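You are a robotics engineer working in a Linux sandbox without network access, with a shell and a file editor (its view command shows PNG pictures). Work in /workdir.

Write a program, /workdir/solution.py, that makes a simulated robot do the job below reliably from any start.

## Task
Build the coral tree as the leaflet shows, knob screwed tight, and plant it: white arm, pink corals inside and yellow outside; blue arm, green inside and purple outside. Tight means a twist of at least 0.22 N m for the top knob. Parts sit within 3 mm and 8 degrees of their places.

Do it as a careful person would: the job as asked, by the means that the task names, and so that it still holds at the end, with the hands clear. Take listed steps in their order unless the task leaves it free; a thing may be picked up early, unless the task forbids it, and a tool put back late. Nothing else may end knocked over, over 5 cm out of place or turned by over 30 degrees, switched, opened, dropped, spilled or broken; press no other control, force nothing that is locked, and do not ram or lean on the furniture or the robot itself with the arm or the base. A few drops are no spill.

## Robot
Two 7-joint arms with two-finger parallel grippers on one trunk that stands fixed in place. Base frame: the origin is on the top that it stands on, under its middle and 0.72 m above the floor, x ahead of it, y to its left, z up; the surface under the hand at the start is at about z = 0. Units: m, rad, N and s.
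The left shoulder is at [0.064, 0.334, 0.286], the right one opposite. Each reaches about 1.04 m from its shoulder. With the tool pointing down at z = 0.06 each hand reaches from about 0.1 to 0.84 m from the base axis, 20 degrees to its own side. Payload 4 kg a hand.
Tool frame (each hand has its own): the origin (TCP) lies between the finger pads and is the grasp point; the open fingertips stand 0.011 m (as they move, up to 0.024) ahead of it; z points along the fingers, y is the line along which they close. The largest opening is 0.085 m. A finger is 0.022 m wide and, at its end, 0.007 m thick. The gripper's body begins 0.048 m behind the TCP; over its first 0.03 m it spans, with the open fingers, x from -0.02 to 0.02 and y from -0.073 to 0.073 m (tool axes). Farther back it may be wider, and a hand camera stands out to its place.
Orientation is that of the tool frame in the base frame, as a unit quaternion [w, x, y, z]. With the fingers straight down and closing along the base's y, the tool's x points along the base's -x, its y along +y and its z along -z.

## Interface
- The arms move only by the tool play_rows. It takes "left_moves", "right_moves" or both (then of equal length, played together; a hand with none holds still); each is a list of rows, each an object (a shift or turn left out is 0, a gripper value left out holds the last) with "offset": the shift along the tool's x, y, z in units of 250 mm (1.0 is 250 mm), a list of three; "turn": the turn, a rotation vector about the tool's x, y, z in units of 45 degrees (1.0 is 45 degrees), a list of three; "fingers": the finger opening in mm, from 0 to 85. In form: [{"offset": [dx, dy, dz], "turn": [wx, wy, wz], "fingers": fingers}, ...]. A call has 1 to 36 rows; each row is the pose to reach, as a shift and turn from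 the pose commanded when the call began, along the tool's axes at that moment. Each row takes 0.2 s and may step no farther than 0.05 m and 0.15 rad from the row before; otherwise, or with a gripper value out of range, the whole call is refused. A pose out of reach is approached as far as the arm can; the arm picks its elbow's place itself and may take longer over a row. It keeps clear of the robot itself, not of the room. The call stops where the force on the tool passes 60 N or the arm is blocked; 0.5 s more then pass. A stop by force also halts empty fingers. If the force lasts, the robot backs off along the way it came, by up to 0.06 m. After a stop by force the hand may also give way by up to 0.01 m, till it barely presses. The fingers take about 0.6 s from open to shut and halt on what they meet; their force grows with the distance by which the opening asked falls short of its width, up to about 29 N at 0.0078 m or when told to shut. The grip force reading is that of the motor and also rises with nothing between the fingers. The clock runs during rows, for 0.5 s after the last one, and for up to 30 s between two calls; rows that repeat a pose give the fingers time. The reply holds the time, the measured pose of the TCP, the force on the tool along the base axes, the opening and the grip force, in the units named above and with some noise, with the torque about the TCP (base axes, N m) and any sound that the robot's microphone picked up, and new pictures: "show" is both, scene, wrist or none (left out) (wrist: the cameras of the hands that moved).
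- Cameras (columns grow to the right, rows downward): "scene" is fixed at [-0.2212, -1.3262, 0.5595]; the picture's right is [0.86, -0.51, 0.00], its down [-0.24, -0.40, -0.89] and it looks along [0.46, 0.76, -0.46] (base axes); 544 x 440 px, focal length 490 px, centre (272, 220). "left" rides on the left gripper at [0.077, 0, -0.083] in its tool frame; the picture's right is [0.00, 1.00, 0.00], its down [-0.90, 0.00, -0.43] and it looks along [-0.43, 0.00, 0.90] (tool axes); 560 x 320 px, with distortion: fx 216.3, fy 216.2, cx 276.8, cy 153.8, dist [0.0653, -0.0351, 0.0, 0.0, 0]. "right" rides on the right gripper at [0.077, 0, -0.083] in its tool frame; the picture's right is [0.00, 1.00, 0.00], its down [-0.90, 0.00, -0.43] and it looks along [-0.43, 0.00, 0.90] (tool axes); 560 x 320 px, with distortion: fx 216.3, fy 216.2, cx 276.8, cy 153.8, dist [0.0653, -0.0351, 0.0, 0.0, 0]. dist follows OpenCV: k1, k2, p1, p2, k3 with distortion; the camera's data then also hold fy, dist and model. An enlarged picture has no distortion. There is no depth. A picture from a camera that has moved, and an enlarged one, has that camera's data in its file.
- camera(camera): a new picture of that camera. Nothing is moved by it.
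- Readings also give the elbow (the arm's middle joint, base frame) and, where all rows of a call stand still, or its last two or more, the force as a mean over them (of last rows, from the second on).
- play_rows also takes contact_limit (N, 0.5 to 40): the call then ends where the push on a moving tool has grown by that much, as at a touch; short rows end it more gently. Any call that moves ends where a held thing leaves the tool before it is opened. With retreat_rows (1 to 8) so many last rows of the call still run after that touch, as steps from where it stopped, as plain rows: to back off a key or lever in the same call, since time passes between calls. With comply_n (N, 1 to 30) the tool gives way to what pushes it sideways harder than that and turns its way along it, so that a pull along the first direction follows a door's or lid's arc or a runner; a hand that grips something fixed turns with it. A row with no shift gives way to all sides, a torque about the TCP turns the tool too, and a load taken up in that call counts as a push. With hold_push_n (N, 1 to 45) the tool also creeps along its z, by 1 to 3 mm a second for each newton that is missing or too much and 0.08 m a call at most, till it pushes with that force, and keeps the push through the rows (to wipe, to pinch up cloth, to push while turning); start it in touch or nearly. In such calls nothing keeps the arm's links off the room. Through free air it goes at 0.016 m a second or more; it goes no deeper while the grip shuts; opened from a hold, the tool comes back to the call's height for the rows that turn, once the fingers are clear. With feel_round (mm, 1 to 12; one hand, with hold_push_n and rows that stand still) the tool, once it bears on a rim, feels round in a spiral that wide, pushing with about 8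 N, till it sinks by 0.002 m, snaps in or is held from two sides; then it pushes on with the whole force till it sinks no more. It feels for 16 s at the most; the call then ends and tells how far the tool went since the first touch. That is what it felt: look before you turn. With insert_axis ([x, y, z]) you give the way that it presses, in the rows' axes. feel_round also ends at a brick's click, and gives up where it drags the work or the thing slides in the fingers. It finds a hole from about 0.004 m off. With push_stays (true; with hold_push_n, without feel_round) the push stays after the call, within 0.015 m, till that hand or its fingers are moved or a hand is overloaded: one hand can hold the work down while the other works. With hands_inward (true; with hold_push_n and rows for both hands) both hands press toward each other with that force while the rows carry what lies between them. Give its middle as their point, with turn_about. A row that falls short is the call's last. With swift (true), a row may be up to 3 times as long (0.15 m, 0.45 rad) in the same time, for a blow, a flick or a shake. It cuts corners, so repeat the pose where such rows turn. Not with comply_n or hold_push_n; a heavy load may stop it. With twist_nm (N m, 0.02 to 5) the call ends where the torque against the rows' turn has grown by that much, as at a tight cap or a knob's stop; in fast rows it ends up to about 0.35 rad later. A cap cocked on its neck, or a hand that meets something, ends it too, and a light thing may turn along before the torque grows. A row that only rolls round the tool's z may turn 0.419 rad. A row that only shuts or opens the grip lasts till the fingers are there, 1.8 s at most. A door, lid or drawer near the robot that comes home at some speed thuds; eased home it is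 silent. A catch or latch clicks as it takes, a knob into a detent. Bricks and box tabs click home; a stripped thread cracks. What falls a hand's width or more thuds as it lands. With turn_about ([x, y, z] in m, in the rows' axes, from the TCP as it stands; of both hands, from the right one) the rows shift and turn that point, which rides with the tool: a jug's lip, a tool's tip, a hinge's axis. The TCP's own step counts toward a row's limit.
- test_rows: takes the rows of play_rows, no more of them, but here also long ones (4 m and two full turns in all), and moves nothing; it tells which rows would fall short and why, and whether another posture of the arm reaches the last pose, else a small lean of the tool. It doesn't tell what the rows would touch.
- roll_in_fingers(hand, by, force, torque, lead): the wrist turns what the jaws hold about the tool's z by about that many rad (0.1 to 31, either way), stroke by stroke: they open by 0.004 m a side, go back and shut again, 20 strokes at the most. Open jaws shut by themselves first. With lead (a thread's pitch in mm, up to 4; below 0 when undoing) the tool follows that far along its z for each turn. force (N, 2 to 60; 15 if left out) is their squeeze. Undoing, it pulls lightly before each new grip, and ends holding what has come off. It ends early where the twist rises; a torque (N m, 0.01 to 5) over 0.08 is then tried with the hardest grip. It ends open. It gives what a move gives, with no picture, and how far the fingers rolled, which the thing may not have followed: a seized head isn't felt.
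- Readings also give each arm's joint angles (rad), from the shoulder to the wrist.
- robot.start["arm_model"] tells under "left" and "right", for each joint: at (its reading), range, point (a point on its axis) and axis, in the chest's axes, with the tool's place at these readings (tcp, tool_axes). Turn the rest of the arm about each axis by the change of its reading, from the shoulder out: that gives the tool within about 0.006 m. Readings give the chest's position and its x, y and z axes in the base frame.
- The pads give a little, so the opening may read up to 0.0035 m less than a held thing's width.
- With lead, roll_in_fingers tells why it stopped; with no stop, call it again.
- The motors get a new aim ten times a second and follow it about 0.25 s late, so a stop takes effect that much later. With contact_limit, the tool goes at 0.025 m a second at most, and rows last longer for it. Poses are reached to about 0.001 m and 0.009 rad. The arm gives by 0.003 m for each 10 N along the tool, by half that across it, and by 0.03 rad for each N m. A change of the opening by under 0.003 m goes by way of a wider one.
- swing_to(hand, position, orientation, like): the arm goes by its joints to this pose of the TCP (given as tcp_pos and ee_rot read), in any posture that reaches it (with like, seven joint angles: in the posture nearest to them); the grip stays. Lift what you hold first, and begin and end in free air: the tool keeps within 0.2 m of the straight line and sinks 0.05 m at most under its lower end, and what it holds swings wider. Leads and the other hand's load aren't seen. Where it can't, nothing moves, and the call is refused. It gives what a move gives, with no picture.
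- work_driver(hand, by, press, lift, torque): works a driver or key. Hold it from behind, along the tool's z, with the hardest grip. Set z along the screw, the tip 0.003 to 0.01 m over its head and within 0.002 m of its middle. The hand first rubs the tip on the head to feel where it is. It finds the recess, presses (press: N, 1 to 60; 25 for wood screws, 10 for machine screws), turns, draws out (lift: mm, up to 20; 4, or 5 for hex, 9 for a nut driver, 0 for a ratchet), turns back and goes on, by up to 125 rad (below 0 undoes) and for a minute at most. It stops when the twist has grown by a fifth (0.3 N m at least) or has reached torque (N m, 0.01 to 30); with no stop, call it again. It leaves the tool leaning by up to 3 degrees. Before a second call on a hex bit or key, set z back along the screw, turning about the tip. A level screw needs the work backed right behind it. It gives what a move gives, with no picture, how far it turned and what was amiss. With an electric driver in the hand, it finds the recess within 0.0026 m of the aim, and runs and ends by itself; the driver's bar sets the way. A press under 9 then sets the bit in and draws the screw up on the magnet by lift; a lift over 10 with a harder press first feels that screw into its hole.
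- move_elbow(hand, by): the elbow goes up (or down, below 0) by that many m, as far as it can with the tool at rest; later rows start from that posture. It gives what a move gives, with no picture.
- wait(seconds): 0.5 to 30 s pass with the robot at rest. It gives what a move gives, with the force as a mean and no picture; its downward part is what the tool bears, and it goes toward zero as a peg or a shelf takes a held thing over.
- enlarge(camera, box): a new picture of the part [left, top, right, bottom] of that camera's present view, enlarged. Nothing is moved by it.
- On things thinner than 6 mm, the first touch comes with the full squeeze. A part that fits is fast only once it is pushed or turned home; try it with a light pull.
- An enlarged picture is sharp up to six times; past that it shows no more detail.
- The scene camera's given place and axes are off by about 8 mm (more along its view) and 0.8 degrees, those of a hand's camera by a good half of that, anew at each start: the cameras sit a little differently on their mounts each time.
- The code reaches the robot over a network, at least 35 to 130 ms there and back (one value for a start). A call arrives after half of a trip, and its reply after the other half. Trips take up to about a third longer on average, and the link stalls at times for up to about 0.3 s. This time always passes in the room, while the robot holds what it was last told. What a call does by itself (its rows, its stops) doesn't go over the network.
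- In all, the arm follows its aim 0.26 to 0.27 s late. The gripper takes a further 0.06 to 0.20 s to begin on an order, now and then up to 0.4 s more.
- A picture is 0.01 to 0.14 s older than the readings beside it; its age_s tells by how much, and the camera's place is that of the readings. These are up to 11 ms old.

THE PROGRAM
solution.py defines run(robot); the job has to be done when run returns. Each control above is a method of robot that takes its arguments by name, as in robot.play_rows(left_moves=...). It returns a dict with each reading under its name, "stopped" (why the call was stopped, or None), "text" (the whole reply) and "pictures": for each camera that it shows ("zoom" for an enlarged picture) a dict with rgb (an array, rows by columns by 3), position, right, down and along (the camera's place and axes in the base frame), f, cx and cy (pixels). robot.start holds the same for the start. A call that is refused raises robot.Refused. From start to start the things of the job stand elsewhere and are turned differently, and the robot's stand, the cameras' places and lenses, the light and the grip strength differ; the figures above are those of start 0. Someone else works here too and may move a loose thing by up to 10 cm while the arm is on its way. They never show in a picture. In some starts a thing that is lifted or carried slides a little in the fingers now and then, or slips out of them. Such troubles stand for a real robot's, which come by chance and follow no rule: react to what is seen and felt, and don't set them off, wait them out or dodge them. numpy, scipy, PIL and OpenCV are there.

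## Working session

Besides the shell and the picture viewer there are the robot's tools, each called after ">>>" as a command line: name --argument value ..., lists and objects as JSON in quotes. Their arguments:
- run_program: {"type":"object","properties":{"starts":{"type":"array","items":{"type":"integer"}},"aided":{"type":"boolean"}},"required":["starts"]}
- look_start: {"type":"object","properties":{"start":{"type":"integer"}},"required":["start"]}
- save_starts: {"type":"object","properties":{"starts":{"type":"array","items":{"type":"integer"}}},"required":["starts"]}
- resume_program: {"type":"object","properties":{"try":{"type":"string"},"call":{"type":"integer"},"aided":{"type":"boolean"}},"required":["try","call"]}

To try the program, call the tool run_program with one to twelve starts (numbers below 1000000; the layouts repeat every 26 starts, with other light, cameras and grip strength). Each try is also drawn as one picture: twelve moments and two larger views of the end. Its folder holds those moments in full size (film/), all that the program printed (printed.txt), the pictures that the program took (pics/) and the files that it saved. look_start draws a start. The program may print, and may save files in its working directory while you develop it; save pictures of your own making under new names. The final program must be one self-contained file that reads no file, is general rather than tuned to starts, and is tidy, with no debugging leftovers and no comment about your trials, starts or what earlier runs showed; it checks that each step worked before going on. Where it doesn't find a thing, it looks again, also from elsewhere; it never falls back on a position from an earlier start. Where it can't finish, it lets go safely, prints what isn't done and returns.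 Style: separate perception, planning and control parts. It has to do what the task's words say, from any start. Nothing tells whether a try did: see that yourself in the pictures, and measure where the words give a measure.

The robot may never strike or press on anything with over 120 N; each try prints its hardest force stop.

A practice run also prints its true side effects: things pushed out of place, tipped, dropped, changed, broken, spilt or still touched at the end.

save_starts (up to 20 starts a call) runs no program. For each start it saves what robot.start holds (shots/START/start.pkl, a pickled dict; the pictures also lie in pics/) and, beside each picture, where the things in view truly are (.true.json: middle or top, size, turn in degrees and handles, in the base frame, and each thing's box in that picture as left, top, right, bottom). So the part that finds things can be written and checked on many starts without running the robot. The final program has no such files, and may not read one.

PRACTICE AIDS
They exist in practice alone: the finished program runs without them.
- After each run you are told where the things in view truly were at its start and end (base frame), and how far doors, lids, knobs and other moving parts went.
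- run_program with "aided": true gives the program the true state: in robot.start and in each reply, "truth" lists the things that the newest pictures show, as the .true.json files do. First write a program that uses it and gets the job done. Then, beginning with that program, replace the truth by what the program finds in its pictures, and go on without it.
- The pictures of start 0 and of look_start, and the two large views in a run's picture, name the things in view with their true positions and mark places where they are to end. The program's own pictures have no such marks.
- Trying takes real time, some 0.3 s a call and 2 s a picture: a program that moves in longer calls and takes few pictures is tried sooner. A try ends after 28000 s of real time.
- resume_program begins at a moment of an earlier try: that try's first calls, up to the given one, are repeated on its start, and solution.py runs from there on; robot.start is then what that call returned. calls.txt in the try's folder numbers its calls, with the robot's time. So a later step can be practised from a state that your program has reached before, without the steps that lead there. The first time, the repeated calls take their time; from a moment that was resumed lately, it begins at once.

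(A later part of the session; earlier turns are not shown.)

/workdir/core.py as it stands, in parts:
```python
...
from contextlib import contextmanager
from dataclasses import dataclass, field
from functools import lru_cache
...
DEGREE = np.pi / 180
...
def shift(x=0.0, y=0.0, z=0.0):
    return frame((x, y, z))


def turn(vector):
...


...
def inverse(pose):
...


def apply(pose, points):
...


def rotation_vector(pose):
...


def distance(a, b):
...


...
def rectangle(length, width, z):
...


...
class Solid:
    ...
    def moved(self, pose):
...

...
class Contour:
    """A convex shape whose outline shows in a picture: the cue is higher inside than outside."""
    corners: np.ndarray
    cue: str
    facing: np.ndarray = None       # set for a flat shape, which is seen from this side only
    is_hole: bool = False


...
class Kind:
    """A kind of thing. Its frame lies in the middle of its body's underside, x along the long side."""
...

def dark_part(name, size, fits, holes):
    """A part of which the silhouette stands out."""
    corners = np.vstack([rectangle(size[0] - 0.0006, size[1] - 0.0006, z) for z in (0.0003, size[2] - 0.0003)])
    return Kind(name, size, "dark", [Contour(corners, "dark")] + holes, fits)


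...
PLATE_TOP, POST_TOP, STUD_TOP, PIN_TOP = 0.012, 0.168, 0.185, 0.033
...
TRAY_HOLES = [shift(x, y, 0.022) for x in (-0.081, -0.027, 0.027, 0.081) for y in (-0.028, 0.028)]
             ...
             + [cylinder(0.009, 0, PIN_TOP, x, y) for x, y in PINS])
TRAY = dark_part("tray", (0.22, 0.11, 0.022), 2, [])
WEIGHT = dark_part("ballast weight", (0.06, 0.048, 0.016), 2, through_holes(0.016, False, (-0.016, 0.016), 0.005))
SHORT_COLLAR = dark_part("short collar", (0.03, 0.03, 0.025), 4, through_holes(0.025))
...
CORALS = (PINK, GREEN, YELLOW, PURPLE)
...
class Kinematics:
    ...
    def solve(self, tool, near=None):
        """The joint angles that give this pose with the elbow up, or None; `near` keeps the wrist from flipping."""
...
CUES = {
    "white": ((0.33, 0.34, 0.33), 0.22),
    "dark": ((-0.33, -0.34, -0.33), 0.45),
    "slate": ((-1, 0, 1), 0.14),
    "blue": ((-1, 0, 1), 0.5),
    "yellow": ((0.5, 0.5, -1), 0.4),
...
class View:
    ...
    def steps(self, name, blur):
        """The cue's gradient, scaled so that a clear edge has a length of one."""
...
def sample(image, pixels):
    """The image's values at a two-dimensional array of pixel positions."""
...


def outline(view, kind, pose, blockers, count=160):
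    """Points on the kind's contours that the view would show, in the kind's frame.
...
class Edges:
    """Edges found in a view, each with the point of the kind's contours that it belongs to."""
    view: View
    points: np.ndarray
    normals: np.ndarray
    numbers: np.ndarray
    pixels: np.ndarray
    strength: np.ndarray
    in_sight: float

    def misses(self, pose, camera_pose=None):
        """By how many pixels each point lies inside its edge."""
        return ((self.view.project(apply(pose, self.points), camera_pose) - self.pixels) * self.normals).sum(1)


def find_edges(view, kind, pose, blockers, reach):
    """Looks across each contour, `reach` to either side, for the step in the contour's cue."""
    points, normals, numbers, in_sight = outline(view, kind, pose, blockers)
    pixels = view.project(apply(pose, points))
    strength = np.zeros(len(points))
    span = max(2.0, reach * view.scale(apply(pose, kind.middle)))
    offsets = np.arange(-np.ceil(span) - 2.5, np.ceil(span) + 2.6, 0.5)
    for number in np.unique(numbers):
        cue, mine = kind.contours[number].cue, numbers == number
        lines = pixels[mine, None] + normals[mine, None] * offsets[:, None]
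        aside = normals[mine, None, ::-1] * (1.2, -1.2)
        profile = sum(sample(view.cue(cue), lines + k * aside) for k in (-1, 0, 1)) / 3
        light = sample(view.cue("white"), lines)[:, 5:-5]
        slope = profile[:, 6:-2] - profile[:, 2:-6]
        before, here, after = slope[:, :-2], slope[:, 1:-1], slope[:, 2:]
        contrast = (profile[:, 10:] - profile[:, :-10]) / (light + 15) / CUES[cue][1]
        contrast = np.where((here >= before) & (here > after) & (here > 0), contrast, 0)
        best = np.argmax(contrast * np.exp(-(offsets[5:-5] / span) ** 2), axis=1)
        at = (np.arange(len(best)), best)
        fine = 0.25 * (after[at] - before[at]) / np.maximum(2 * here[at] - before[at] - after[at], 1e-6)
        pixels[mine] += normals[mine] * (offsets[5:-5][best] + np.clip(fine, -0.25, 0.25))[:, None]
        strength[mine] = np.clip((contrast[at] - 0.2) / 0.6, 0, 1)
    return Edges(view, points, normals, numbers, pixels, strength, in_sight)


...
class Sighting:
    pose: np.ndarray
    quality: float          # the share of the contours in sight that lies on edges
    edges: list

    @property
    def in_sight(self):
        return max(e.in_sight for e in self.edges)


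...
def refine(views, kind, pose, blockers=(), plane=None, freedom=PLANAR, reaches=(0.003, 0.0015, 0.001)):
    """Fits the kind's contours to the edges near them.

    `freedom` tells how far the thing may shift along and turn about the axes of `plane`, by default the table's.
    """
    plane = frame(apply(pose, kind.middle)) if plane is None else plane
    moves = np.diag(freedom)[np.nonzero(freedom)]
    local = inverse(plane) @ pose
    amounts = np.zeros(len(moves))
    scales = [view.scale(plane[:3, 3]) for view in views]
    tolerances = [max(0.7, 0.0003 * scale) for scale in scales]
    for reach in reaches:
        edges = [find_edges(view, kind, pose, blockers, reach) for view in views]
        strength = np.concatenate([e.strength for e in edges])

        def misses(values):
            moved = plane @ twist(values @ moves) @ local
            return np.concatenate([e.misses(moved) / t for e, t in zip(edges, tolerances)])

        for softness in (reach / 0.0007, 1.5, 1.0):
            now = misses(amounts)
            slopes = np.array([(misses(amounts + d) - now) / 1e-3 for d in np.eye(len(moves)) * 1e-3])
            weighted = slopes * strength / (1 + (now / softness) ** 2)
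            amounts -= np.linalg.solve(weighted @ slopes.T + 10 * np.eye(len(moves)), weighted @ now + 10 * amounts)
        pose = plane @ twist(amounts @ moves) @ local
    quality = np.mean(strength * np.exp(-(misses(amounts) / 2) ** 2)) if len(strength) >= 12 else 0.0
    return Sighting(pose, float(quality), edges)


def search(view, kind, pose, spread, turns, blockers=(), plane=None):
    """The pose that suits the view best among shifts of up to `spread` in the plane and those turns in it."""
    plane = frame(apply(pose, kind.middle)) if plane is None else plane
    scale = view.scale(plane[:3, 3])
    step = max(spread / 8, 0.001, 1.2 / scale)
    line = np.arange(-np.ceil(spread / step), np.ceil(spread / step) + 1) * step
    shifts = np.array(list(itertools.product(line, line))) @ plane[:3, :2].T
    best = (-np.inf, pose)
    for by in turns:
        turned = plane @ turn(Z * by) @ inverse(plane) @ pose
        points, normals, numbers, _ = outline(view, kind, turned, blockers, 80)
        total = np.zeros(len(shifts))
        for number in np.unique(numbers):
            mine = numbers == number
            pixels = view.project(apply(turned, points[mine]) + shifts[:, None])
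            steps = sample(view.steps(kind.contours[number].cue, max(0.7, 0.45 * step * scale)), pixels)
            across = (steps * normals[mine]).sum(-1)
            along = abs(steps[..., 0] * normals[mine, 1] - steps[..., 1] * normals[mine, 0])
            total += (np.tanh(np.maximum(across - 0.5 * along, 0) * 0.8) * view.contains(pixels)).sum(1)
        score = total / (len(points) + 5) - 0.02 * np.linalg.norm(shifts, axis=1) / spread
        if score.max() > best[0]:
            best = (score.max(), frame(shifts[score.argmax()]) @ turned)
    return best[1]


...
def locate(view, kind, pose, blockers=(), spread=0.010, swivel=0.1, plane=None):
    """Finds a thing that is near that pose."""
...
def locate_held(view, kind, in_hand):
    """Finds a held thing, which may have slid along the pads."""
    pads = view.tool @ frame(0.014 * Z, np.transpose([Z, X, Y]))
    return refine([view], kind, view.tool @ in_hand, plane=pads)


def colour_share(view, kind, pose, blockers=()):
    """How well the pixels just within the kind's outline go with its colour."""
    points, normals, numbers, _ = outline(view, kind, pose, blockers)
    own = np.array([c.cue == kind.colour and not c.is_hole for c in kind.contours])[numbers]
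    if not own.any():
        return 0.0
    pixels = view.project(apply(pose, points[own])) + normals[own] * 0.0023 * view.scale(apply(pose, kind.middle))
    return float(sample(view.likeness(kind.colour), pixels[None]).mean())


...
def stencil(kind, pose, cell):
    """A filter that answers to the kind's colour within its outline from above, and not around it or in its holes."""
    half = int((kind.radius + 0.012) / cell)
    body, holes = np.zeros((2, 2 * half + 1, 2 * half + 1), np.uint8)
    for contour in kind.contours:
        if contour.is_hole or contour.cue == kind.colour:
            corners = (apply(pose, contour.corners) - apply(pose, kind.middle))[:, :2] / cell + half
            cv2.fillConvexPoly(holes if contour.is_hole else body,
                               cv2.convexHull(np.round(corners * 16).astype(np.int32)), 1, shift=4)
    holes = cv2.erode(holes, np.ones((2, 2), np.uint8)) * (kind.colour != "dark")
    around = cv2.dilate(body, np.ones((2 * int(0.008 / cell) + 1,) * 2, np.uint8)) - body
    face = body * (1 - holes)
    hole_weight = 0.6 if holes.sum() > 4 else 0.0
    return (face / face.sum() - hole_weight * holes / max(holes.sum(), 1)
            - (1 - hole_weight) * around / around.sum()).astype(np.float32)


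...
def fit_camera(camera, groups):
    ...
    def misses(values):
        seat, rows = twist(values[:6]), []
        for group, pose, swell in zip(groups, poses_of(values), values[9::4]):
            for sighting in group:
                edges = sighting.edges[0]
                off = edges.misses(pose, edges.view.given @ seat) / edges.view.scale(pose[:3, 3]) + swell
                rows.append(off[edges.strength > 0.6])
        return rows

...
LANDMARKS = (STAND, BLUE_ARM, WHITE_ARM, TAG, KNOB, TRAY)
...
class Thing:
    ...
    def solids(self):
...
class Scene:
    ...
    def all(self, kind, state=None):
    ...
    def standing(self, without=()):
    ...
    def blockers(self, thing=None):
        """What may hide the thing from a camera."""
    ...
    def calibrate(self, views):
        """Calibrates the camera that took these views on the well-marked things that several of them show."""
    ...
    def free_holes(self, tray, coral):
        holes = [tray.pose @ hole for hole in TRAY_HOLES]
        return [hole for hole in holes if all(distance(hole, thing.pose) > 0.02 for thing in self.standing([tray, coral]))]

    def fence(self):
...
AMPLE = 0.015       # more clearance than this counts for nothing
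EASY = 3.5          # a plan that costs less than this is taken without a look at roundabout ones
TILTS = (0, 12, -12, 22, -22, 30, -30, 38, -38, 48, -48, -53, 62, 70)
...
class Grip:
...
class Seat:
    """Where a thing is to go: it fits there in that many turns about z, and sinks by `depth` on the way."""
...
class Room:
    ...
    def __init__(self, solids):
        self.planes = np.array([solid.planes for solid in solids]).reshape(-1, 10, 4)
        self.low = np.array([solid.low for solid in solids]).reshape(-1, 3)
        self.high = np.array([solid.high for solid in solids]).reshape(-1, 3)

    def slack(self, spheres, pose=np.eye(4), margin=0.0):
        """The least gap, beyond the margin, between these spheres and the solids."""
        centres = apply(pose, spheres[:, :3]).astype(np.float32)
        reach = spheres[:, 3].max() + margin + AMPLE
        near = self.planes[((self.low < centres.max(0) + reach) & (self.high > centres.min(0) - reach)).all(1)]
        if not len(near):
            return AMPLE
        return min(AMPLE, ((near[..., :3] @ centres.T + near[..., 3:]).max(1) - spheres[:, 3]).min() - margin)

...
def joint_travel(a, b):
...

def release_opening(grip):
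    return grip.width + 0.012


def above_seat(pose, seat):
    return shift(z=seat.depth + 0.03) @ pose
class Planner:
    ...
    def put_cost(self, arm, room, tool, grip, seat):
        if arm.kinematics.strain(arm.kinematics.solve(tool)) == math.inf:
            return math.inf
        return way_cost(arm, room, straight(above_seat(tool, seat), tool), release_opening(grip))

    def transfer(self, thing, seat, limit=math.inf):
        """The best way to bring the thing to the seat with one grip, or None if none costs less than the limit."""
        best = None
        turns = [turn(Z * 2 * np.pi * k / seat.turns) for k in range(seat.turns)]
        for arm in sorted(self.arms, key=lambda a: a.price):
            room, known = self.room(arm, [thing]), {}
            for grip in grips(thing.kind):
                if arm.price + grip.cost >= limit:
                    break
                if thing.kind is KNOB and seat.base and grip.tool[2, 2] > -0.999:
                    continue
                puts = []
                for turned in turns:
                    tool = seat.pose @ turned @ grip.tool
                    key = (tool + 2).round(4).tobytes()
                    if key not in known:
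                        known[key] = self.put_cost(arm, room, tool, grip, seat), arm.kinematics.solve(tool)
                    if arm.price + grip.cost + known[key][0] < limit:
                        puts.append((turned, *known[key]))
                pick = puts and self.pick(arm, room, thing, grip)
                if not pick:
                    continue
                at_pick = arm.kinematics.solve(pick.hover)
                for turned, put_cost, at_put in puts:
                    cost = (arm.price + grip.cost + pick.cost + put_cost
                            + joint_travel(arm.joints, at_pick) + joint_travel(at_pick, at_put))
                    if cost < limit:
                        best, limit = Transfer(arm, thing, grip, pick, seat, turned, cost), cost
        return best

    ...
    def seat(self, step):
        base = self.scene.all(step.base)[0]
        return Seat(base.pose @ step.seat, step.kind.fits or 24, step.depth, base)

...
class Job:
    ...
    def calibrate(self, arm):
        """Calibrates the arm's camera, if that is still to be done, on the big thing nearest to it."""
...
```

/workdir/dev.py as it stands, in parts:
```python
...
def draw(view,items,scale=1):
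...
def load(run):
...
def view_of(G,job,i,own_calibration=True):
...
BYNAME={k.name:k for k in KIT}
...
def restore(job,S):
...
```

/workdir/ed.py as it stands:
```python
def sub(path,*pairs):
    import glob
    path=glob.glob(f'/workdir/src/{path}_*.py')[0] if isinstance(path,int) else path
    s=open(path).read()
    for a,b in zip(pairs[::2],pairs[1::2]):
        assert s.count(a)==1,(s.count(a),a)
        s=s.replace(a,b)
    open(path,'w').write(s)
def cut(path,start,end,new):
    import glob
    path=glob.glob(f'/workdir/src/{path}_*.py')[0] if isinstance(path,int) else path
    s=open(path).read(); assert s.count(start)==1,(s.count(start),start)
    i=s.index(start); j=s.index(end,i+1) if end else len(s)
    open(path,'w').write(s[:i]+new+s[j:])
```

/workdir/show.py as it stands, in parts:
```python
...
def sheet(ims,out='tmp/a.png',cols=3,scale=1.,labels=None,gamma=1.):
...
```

View /workdir/tmp/a.png

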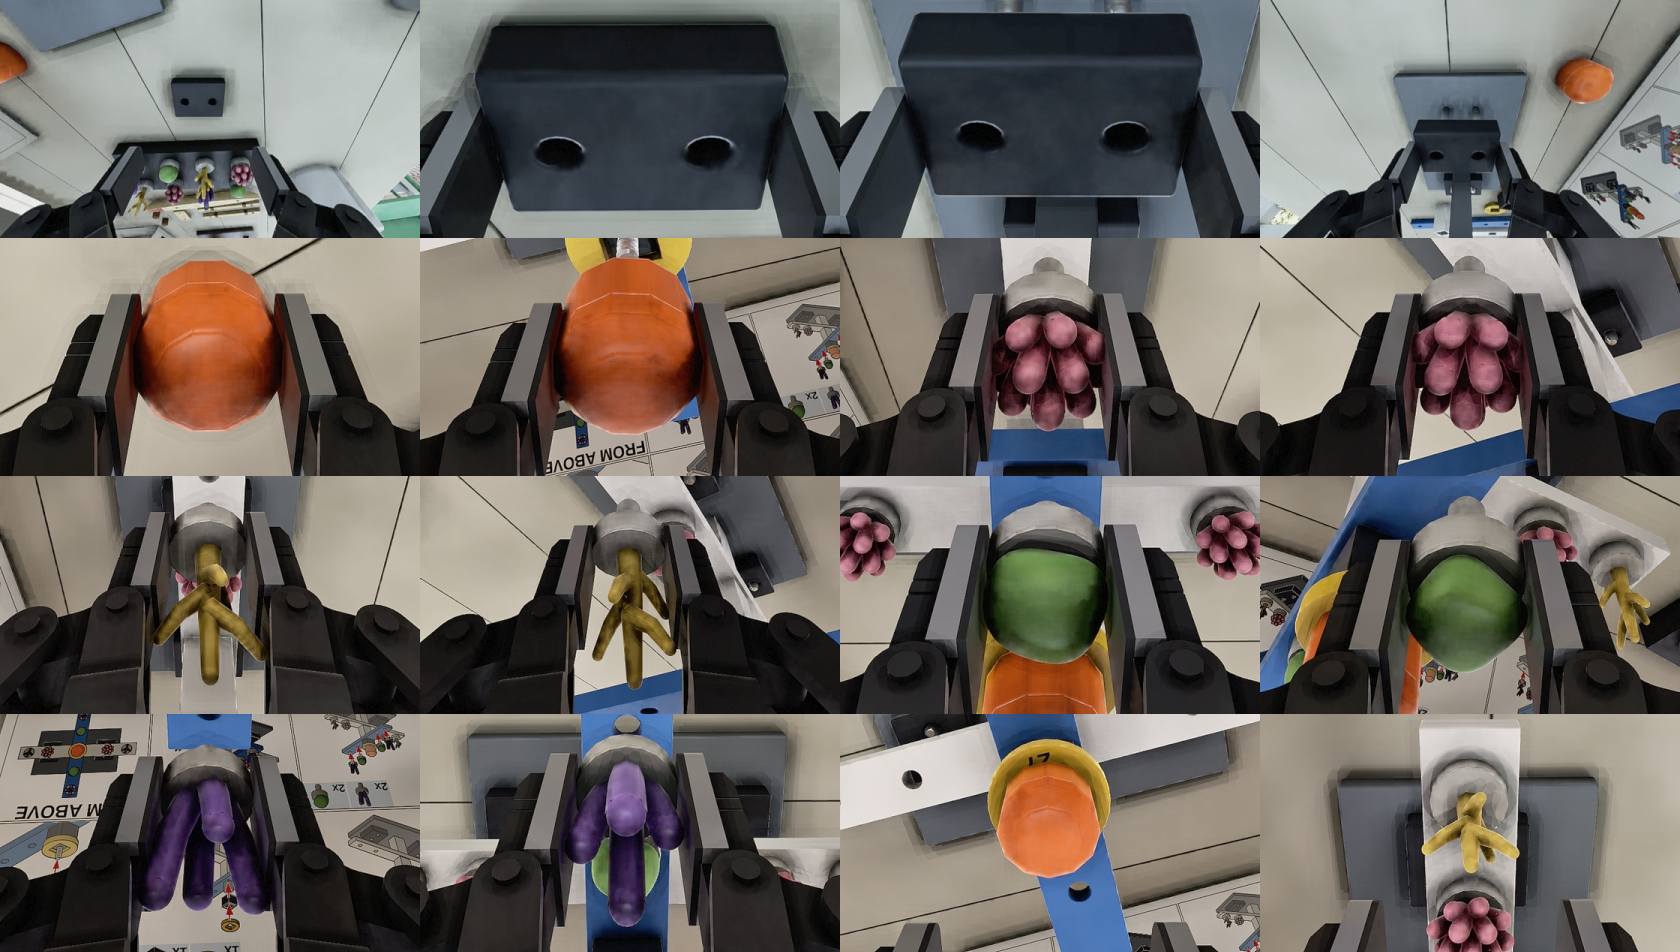

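```bash
cd /workdir; python - <<'E'
from ed import *
sub(3,'''    strength: np.ndarray
    in_sight: float
''','''    strength: np.ndarray
    trust: np.ndarray       # low where a dark thing meets its own shadow
    in_sight: float
''','''    return Edges(view, points, normals, numbers, pixels, strength, in_sight)
''','''    at_foot = apply(pose, points)[:, 2] < kind.solids[0].moved(pose).low[2] + 0.002
    return Edges(view, points, normals, numbers, pixels, strength,
                 strength * np.where(at_foot & (kind.colour == "dark"), 0.05, 1), in_sight)
''','''        strength = np.concatenate([e.strength for e in edges])

''','''        trust = np.concatenate([e.trust for e in edges])

''',"slopes * strength /","slopes * trust /",'''    quality = np.mean(strength *''','''    strength = np.concatenate([e.strength for e in edges])
    quality = np.mean(strength *''',"off[edges.strength > 0.6]","off[edges.trust > 0.6]")
E
python build.py logx.py; cat > t9.py <<'E'
from dev import *
ims=[]
for d in sys.argv[1:]:
    G,job=load(d); L=G['pics']; sc=job.scene
    idx=[i for i,p in enumerate(L) if 'calibrate' in p['tag'] and p['hand']=='left'][1:]
    S=[e for c,e in G['events'] if c<L[idx[0]]['call']][-1]; restore(job,S)
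    V=[view_of(G,job,i,False) for i in idx]; b={t:t.pose for t in sc.things}
    sc.calibrate(V); print(d,'old',L[idx[-1]+1]['error']*1e3,'new',V[0].camera.error*1e3,[(t.kind.name,((t.pose-b[t])[:2,3]*1e3).round(1)) for t in sc.things if t.kind in LANDMARKS and t.pose is not b[t]])
    for v in V: ims.append(draw(v,[('',refine([v],t.kind,t.pose,sc.blockers(t),freedom=(1e-6,1e-6,0,0,0,1e-6))) for t in sc.things if t.kind in LANDMARKS]))
    for i in range(idx[-1]+1,len(L)):
        p=L[i]
        if p['hand']!='left': continue
        v=view_of(G,job,i,False); restore(job,S); out=[]
        held=[s.moved(v.tool@p['load'][1]) for s in BYNAME[p['load'][0]].solids] if p['load'] else []
        for t,(n,pose,st) in zip(sc.things,p['things']):
            if t.kind not in CORALS and st!='held' and distance(pose,t.pose)<.01 and distance(t.pose,v.tool)<.2 and outline(v,t.kind,t.pose,sc.blockers(t)+held)[3]>.3:
                s=locate(v,t.kind,t.pose,sc.blockers(t)+held,.006,.03); out.append('%s q%.2f %s'%(n[:5],s.quality,((s.pose-t.pose)[:2,3]*1e3).round(1)))
        if out: print('  ',i,*out)
sheet(ims,'tmp/a.png',4,.75)
E
python t9.py 017_start6 015_start1
```

```text
unused: TIGHT force lean torque
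017_start6 old [ 4.39 -3.75  6.1   7.58  2.38  6.54] new [ 4.39 -3.75  6.1   7.58  2.38  6.54] [('stand', array([-3.2,  1.6])), ('top knob', array([-2.8, -1.3])), ('tray', array([-0.6, -1.5]))]
   12 top k q0.87 [-1.8 -0.3] balla q0.67 [-1.4 -1.2]
   13 top k q0.65 [-2.8 -0.1] balla q0.47 [-0.7 -2. ]
   14 balla q0.45 [-3. -3.]
   16 stand q0.70 [ 0.2 -1.9] short q0.80 [-2.7 -0.9]
   18 balla q0.69 [-0.3 -0.7]
   19 balla q0.58 [1.5 1. ]
   20 balla q0.57 [2.4 0.3]
   23 tray q0.70 [-0.7 -1.9]
   27 stand q0.74 [-1.6  0.5] top k q0.71 [-1.2 -2.2]
015_start1 old [-1.24 -3.83  1.5  -9.81 -4.29  8.13] new [-1.1  -3.12  2.85 -8.35 -4.35  2.63] [('stand', array([0.4, 1.4])), ('number tag', array([-0.7,  1.2])), ('top knob', array([0.6, 1.2])), ('tray', array([0.8, 0.3]))]
   18 top k q0.95 [1.2 0.8] balla q0.72 [1.  1.1]
```

View /workdir/tmp/a.png

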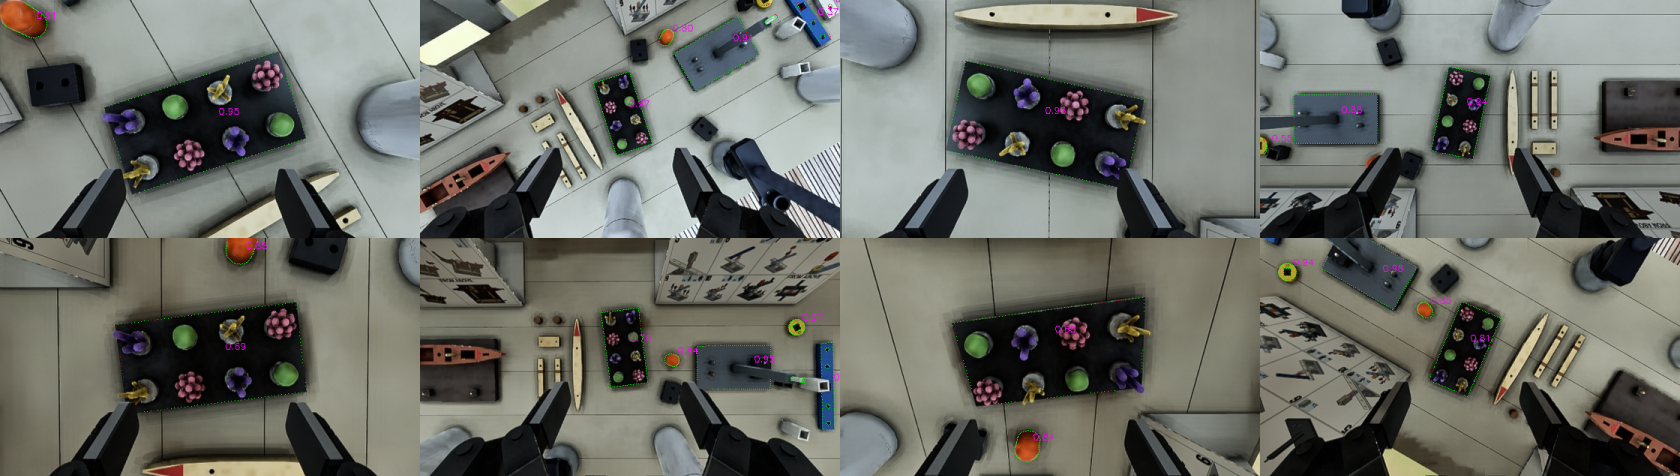

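```bash
cd /workdir; python - <<'E'
from ed import *
sub(1,"import dataclass, field","import dataclass, field, replace")
sub(2,'''    """A convex shape whose outline shows in a picture: the cue is higher inside than outside."""
    corners: np.ndarray
    cue: str
''','''    """A convex shape whose outline shows in a picture: one of its cues is higher inside than outside."""
    corners: np.ndarray
    cues: str                       # names, parted by spaces
''','''def dark_part(name, size, fits, holes):
    """A part of which the silhouette stands out."""
    corners = np.vstack([rectangle(size[0] - 0.0006, size[1] - 0.0006, z) for z in (0.0003, size[2] - 0.0003)])
    return Kind(name, size, "dark", [Contour(corners, "dark")] + holes, fits)
''','''def dark_part(name, size, fits, holes, bevel=0.0003):
    """A part of which the silhouette stands out."""
    corners = np.vstack([rectangle(size[0] - 2 * bevel, size[1] - 2 * bevel, z) for z in (bevel, size[2] - bevel)])
    return Kind(name, size, "dark", [Contour(corners, "dark")] + holes, fits)


@lru_cache(None)
def close_up(kind):
    """The kind as it shows between the fingers: with both its faces and its silhouette, against any background."""
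    faces = [contour for contour in kind.contours if not contour.is_hole]
    if faces[0].facing is not None:
        more = [Contour(np.vstack([face.corners for face in faces]), kind.colour + " white dark")]
    else:
        more = [Contour(faces[0].corners[4:], "white dark", Z)] * (kind.colour == "dark")
    return replace(kind, contours=kind.contours + more)
''','(-0.016, 0.016), 0.005))','(-0.016, 0.016), 0.005), 0.0005)',
'''TRAY = dark_part("tray", (0.22, 0.11, 0.022), 2, [])''','''TRAY = dark_part("tray", (0.22, 0.11, 0.022), 2, [])''')
sub(3,'''        cue, mine = kind.contours[number].cue, numbers == number
''','''        cues, mine = kind.contours[number].cues.split(), numbers == number
''','''        profile = sum(sample(view.cue(cue), lines + k * aside) for k in (-1, 0, 1)) / 3
        light = sample(view.cue("white"), lines)[:, 5:-5]
        slope = profile[:, 6:-2] - profile[:, 2:-6]
        before, here, after = slope[:, :-2], slope[:, 1:-1], slope[:, 2:]
        contrast = (profile[:, 10:] - profile[:, :-10]) / (light + 15) / CUES[cue][1]
        contrast = np.where((here >= before) & (here > after) & (here > 0), contrast, 0)
        best = np.argmax(contrast * np.exp(-(offsets[5:-5] / span) ** 2), axis=1)
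        at = (np.arange(len(best)), best)
''','''        profiles = np.array([sum(sample(view.cue(cue), lines + k * aside) for k in (-1, 0, 1)) / 3 / CUES[cue][1]
                             for cue in cues])
        light = sample(view.cue("white"), lines)[:, 5:-5]
        slope = profiles[..., 6:-2] - profiles[..., 2:-6]
        before, here, after = slope[..., :-2], slope[..., 1:-1], slope[..., 2:]
        contrast = (profiles[..., 10:] - profiles[..., :-10]) / (light + 15)
        contrast = np.where((here >= before) & (here > after) & (here > 0), contrast, 0)
        best = np.argmax(contrast.max(0) * np.exp(-(offsets[5:-5] / span) ** 2), axis=1)
        each = np.arange(len(best))
        at = (contrast.argmax(0)[each, best], each, best)
''','''            steps = sample(view.steps(kind.contours[number].cue, max(0.7, 0.45 * step * scale)), pixels)
''','''            steps = np.array([sample(view.steps(cue, max(0.7, 0.45 * step * scale)), pixels)
                              for cue in kind.contours[number].cues.split()])
''',"np.maximum(across - 0.5 * along, 0) * 0.8)","np.maximum(across - 0.5 * along, 0).max(0) * 0.8)",
"c.cue == kind.colour and","c.cues.startswith(kind.colour) and","contour.cue == kind.colour","contour.cues == kind.colour",
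'''    at_foot = apply(pose, points)[:, 2] < kind.solids[0].moved(pose).low[2] + 0.002
''','''    at_foot = apply(pose, points)[:, 2] < min(kind.solids[0].moved(pose).low[2], PLATE_TOP) + 0.002
''','''    return refine([view], kind, view.tool @ in_hand, plane=pads)
''','''    return locate(view, close_up(kind), view.tool @ in_hand, spread=0.008, swivel=0.3, plane=pads)
''')
sub(5,'''    def transfer(self, thing, seat''','''    def put(self, arm, seat, leeway=0.0):
        """The best turn in which the thing that the arm holds can be put into the seat, or None."""
        room, grip = self.room(arm), Grip(inverse(arm.in_hand), arm.opening, 0.0)
        room.leeway = leeway
        best, limit = None, math.inf
        for turned in seat.ways:
            tool = seat.pose @ turned @ grip.tool
            cost = self.put_cost(arm, room, tool, grip, seat)
            if cost < limit:
                cost += 2 * joint_travel(arm.joints, arm.kinematics.solve(tool))
            if cost < limit:
                best, limit = turned, cost
        return best

    def transfer(self, thing, seat''','''        turns = [turn(Z * 2 * np.pi * k / seat.turns) for k in range(seat.turns)]
''','','for turned in turns:','for turned in seat.ways:',
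'''    pose: np.ndarray
    turns: int
    depth: float = 0.0
    base: Thing = None
''','''    place: np.ndarray       # in the frame of the base, if there is one
    turns: int
    depth: float = 0.0
    base: Thing = None

    @property
    def pose(self):
        return self.base.pose @ self.place if self.base else self.place

    @property
    def ways(self):
        return [turn(Z * 2 * np.pi * k / self.turns) for k in range(self.turns)]
''',"Seat(base.pose @ step.seat,","Seat(step.seat,",
'''        self.high = np.array([solid.high for solid in solids]).reshape(-1, 3)
''','''        self.high = np.array([solid.high for solid in solids]).reshape(-1, 3)
        self.leeway = 0.0       # so much of the usual margins may be used up
''',".min() - margin)",".min() - margin + self.leeway)",
'''def release_opening(grip):
    return grip.width + 0.012


''','',"release_opening(grip))","grip.width + RELEASE)",
"EASY = 3.5 ","RELEASE = 0.012     # the fingers open by this much to let go\nEASY = 3.5 ")
sub(4,'''        holes = [tray.pose @ hole for hole in TRAY_HOLES]
        return [hole for hole in holes if all(distance(hole, thing.pose) > 0.02 for thing in self.standing([tray, coral]))]
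''','''        others = self.standing([tray, coral])
        return [hole for hole in TRAY_HOLES if all(distance(tray.pose @ hole, other.pose) > 0.03 for other in others)]
''')
E
python build.py logx.py; cat > t10.py <<'E'
from dev import *
rng=np.random.default_rng(0); ims=[]
def rel(kind,a,b):
    return np.r_[(apply(b,kind.middle)-apply(a,kind.middle))[[0,2]]*1e3,rotation_vector(b@inverse(a))[1]/DEGREE]
for d in sys.argv[2:]:
    G,job=load(d)
    for i,p in enumerate(G['pics']):
        if 'check_load' not in p['tag'] or ('coral' in p['load'][0])!=(sys.argv[1]=='c'): continue
        v=view_of(G,job,i); k=BYNAME[p['load'][0]]; ih=p['load'][1]; t=time.time()
        s=locate_held(v,k,ih); t=time.time()-t; b=inverse(v.tool)@s.pose; bad=[]
        for _ in range(8):
            q=shift(rng.uniform(-.005,.005),0,.014+rng.uniform(-.005,.005))@turn(Y*rng.uniform(-.2,.2))@shift(z=-.014)@b
            s2=locate_held(v,k,q); r=rel(k,b,inverse(v.tool)@s2.pose)
            if abs(r[:2]).max()>1 or abs(r[2])>2: bad.append('%s q%.2f'%(r.round(),s2.quality))
        print(d[4:],i,k.name[:8],'%.1fs q%.2f'%(t,s.quality),rel(k,ih,b).round(1),len(bad),*bad[:2]); ims.append(draw(v,[(str(i)+' ',s)]))
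sheet(ims,'tmp/a.png',5,.6)
E
python t10.py n 017_start2 017_start6 015_start19
```

```text
UNDEFINED release_opening in deliver
unused: TIGHT force lean put torque
start2 11 ballast  0.1s q0.55 [-1.1  1.9 -2.7] 5 [-0. -1. -3.] q0.64 [ 0. -0.  3.] q0.65
start2 17 ballast  0.1s q0.72 [ 0.9 -1.5  0.8] 2 [-3.  4. -2.] q0.73 [-3.  4. -2.] q0.73
start2 22 ballast  0.1s q0.70 [-1.   1.8 -1.9] 0
start2 28 long col 0.0s q0.69 [-0.7  1.  -2.1] 3 [ 0.  3. 11.] q0.71 [-0.  1.  2.] q0.69
start2 34 white ar 0.1s q0.64 [ 1.  -1.1  0.1] 0
start2 40 long col 0.0s q0.67 [1.  0.3 2.5] 0
start2 51 blue arm 0.1s q0.72 [-0.1  0.2 -0.3] 0
start2 57 short co 0.0s q0.61 [-1.8  2.5  9.6] 3 [-0. -1. 13.] q0.63 [-0. -1. 13.] q0.63
start2 63 number t 0.1s q0.62 [-0.3  0.5  0.3] 0
start2 69 top knob 0.0s q0.68 [-5.   5.5  9.4] 2 [-1.  1.  2.] q0.67 [-1.  1.  3.] q0.66
start2 74 top knob 0.0s q0.68 [ 0.3  0.7 -4.7] 0
start6 15 ballast  0.1s q0.71 [-1.   2.7  1.3] 2 [ 1.  0. -2.] q0.70 [ 0.  0. -2.] q0.68
start6 21 ballast  0.1s q0.80 [0.1 2.  0.2] 0
start6 26 ballast  0.1s q0.75 [-0.3  6.8  0.2] 0
start19 10 ballast  0.1s q0.64 [-0.8  0.7  0.5] 1 [-0. -1. -5.] q0.63
start19 16 ballast  0.1s q0.62 [-1.4  1.1 -0.8] 0
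start19 22 long col 0.0s q0.59 [ 1.8 -0.   8. ] 1 [ 1.  3. -1.] q0.51
start19 28 white ar 0.3s q0.57 [-0.5  1.1 -0.4] 0
start19 34 long col 0.0s q0.58 [-0.8  1.   1.3] 1 [-1. -1. -4.] q0.42
start19 39 long col 0.0s q0.77 [-0.9  1.2  1. ] 2 [  0.  -2. -11.] q0.72 [  0.  -2. -11.] q0.72
start19 45 blue arm 0.1s q0.77 [-0.9  0.2 -0.2] 0
start19 51 short co 0.0s q0.69 [-0.2 -0.1  0.4] 3 [-2.  4.  2.] q0.68 [-2.  4.  3.] q0.68
start19 57 number t 0.1s q0.62 [-0.9  0.7  0.2] 1 [ -1.   2. -20.] q0.41
```

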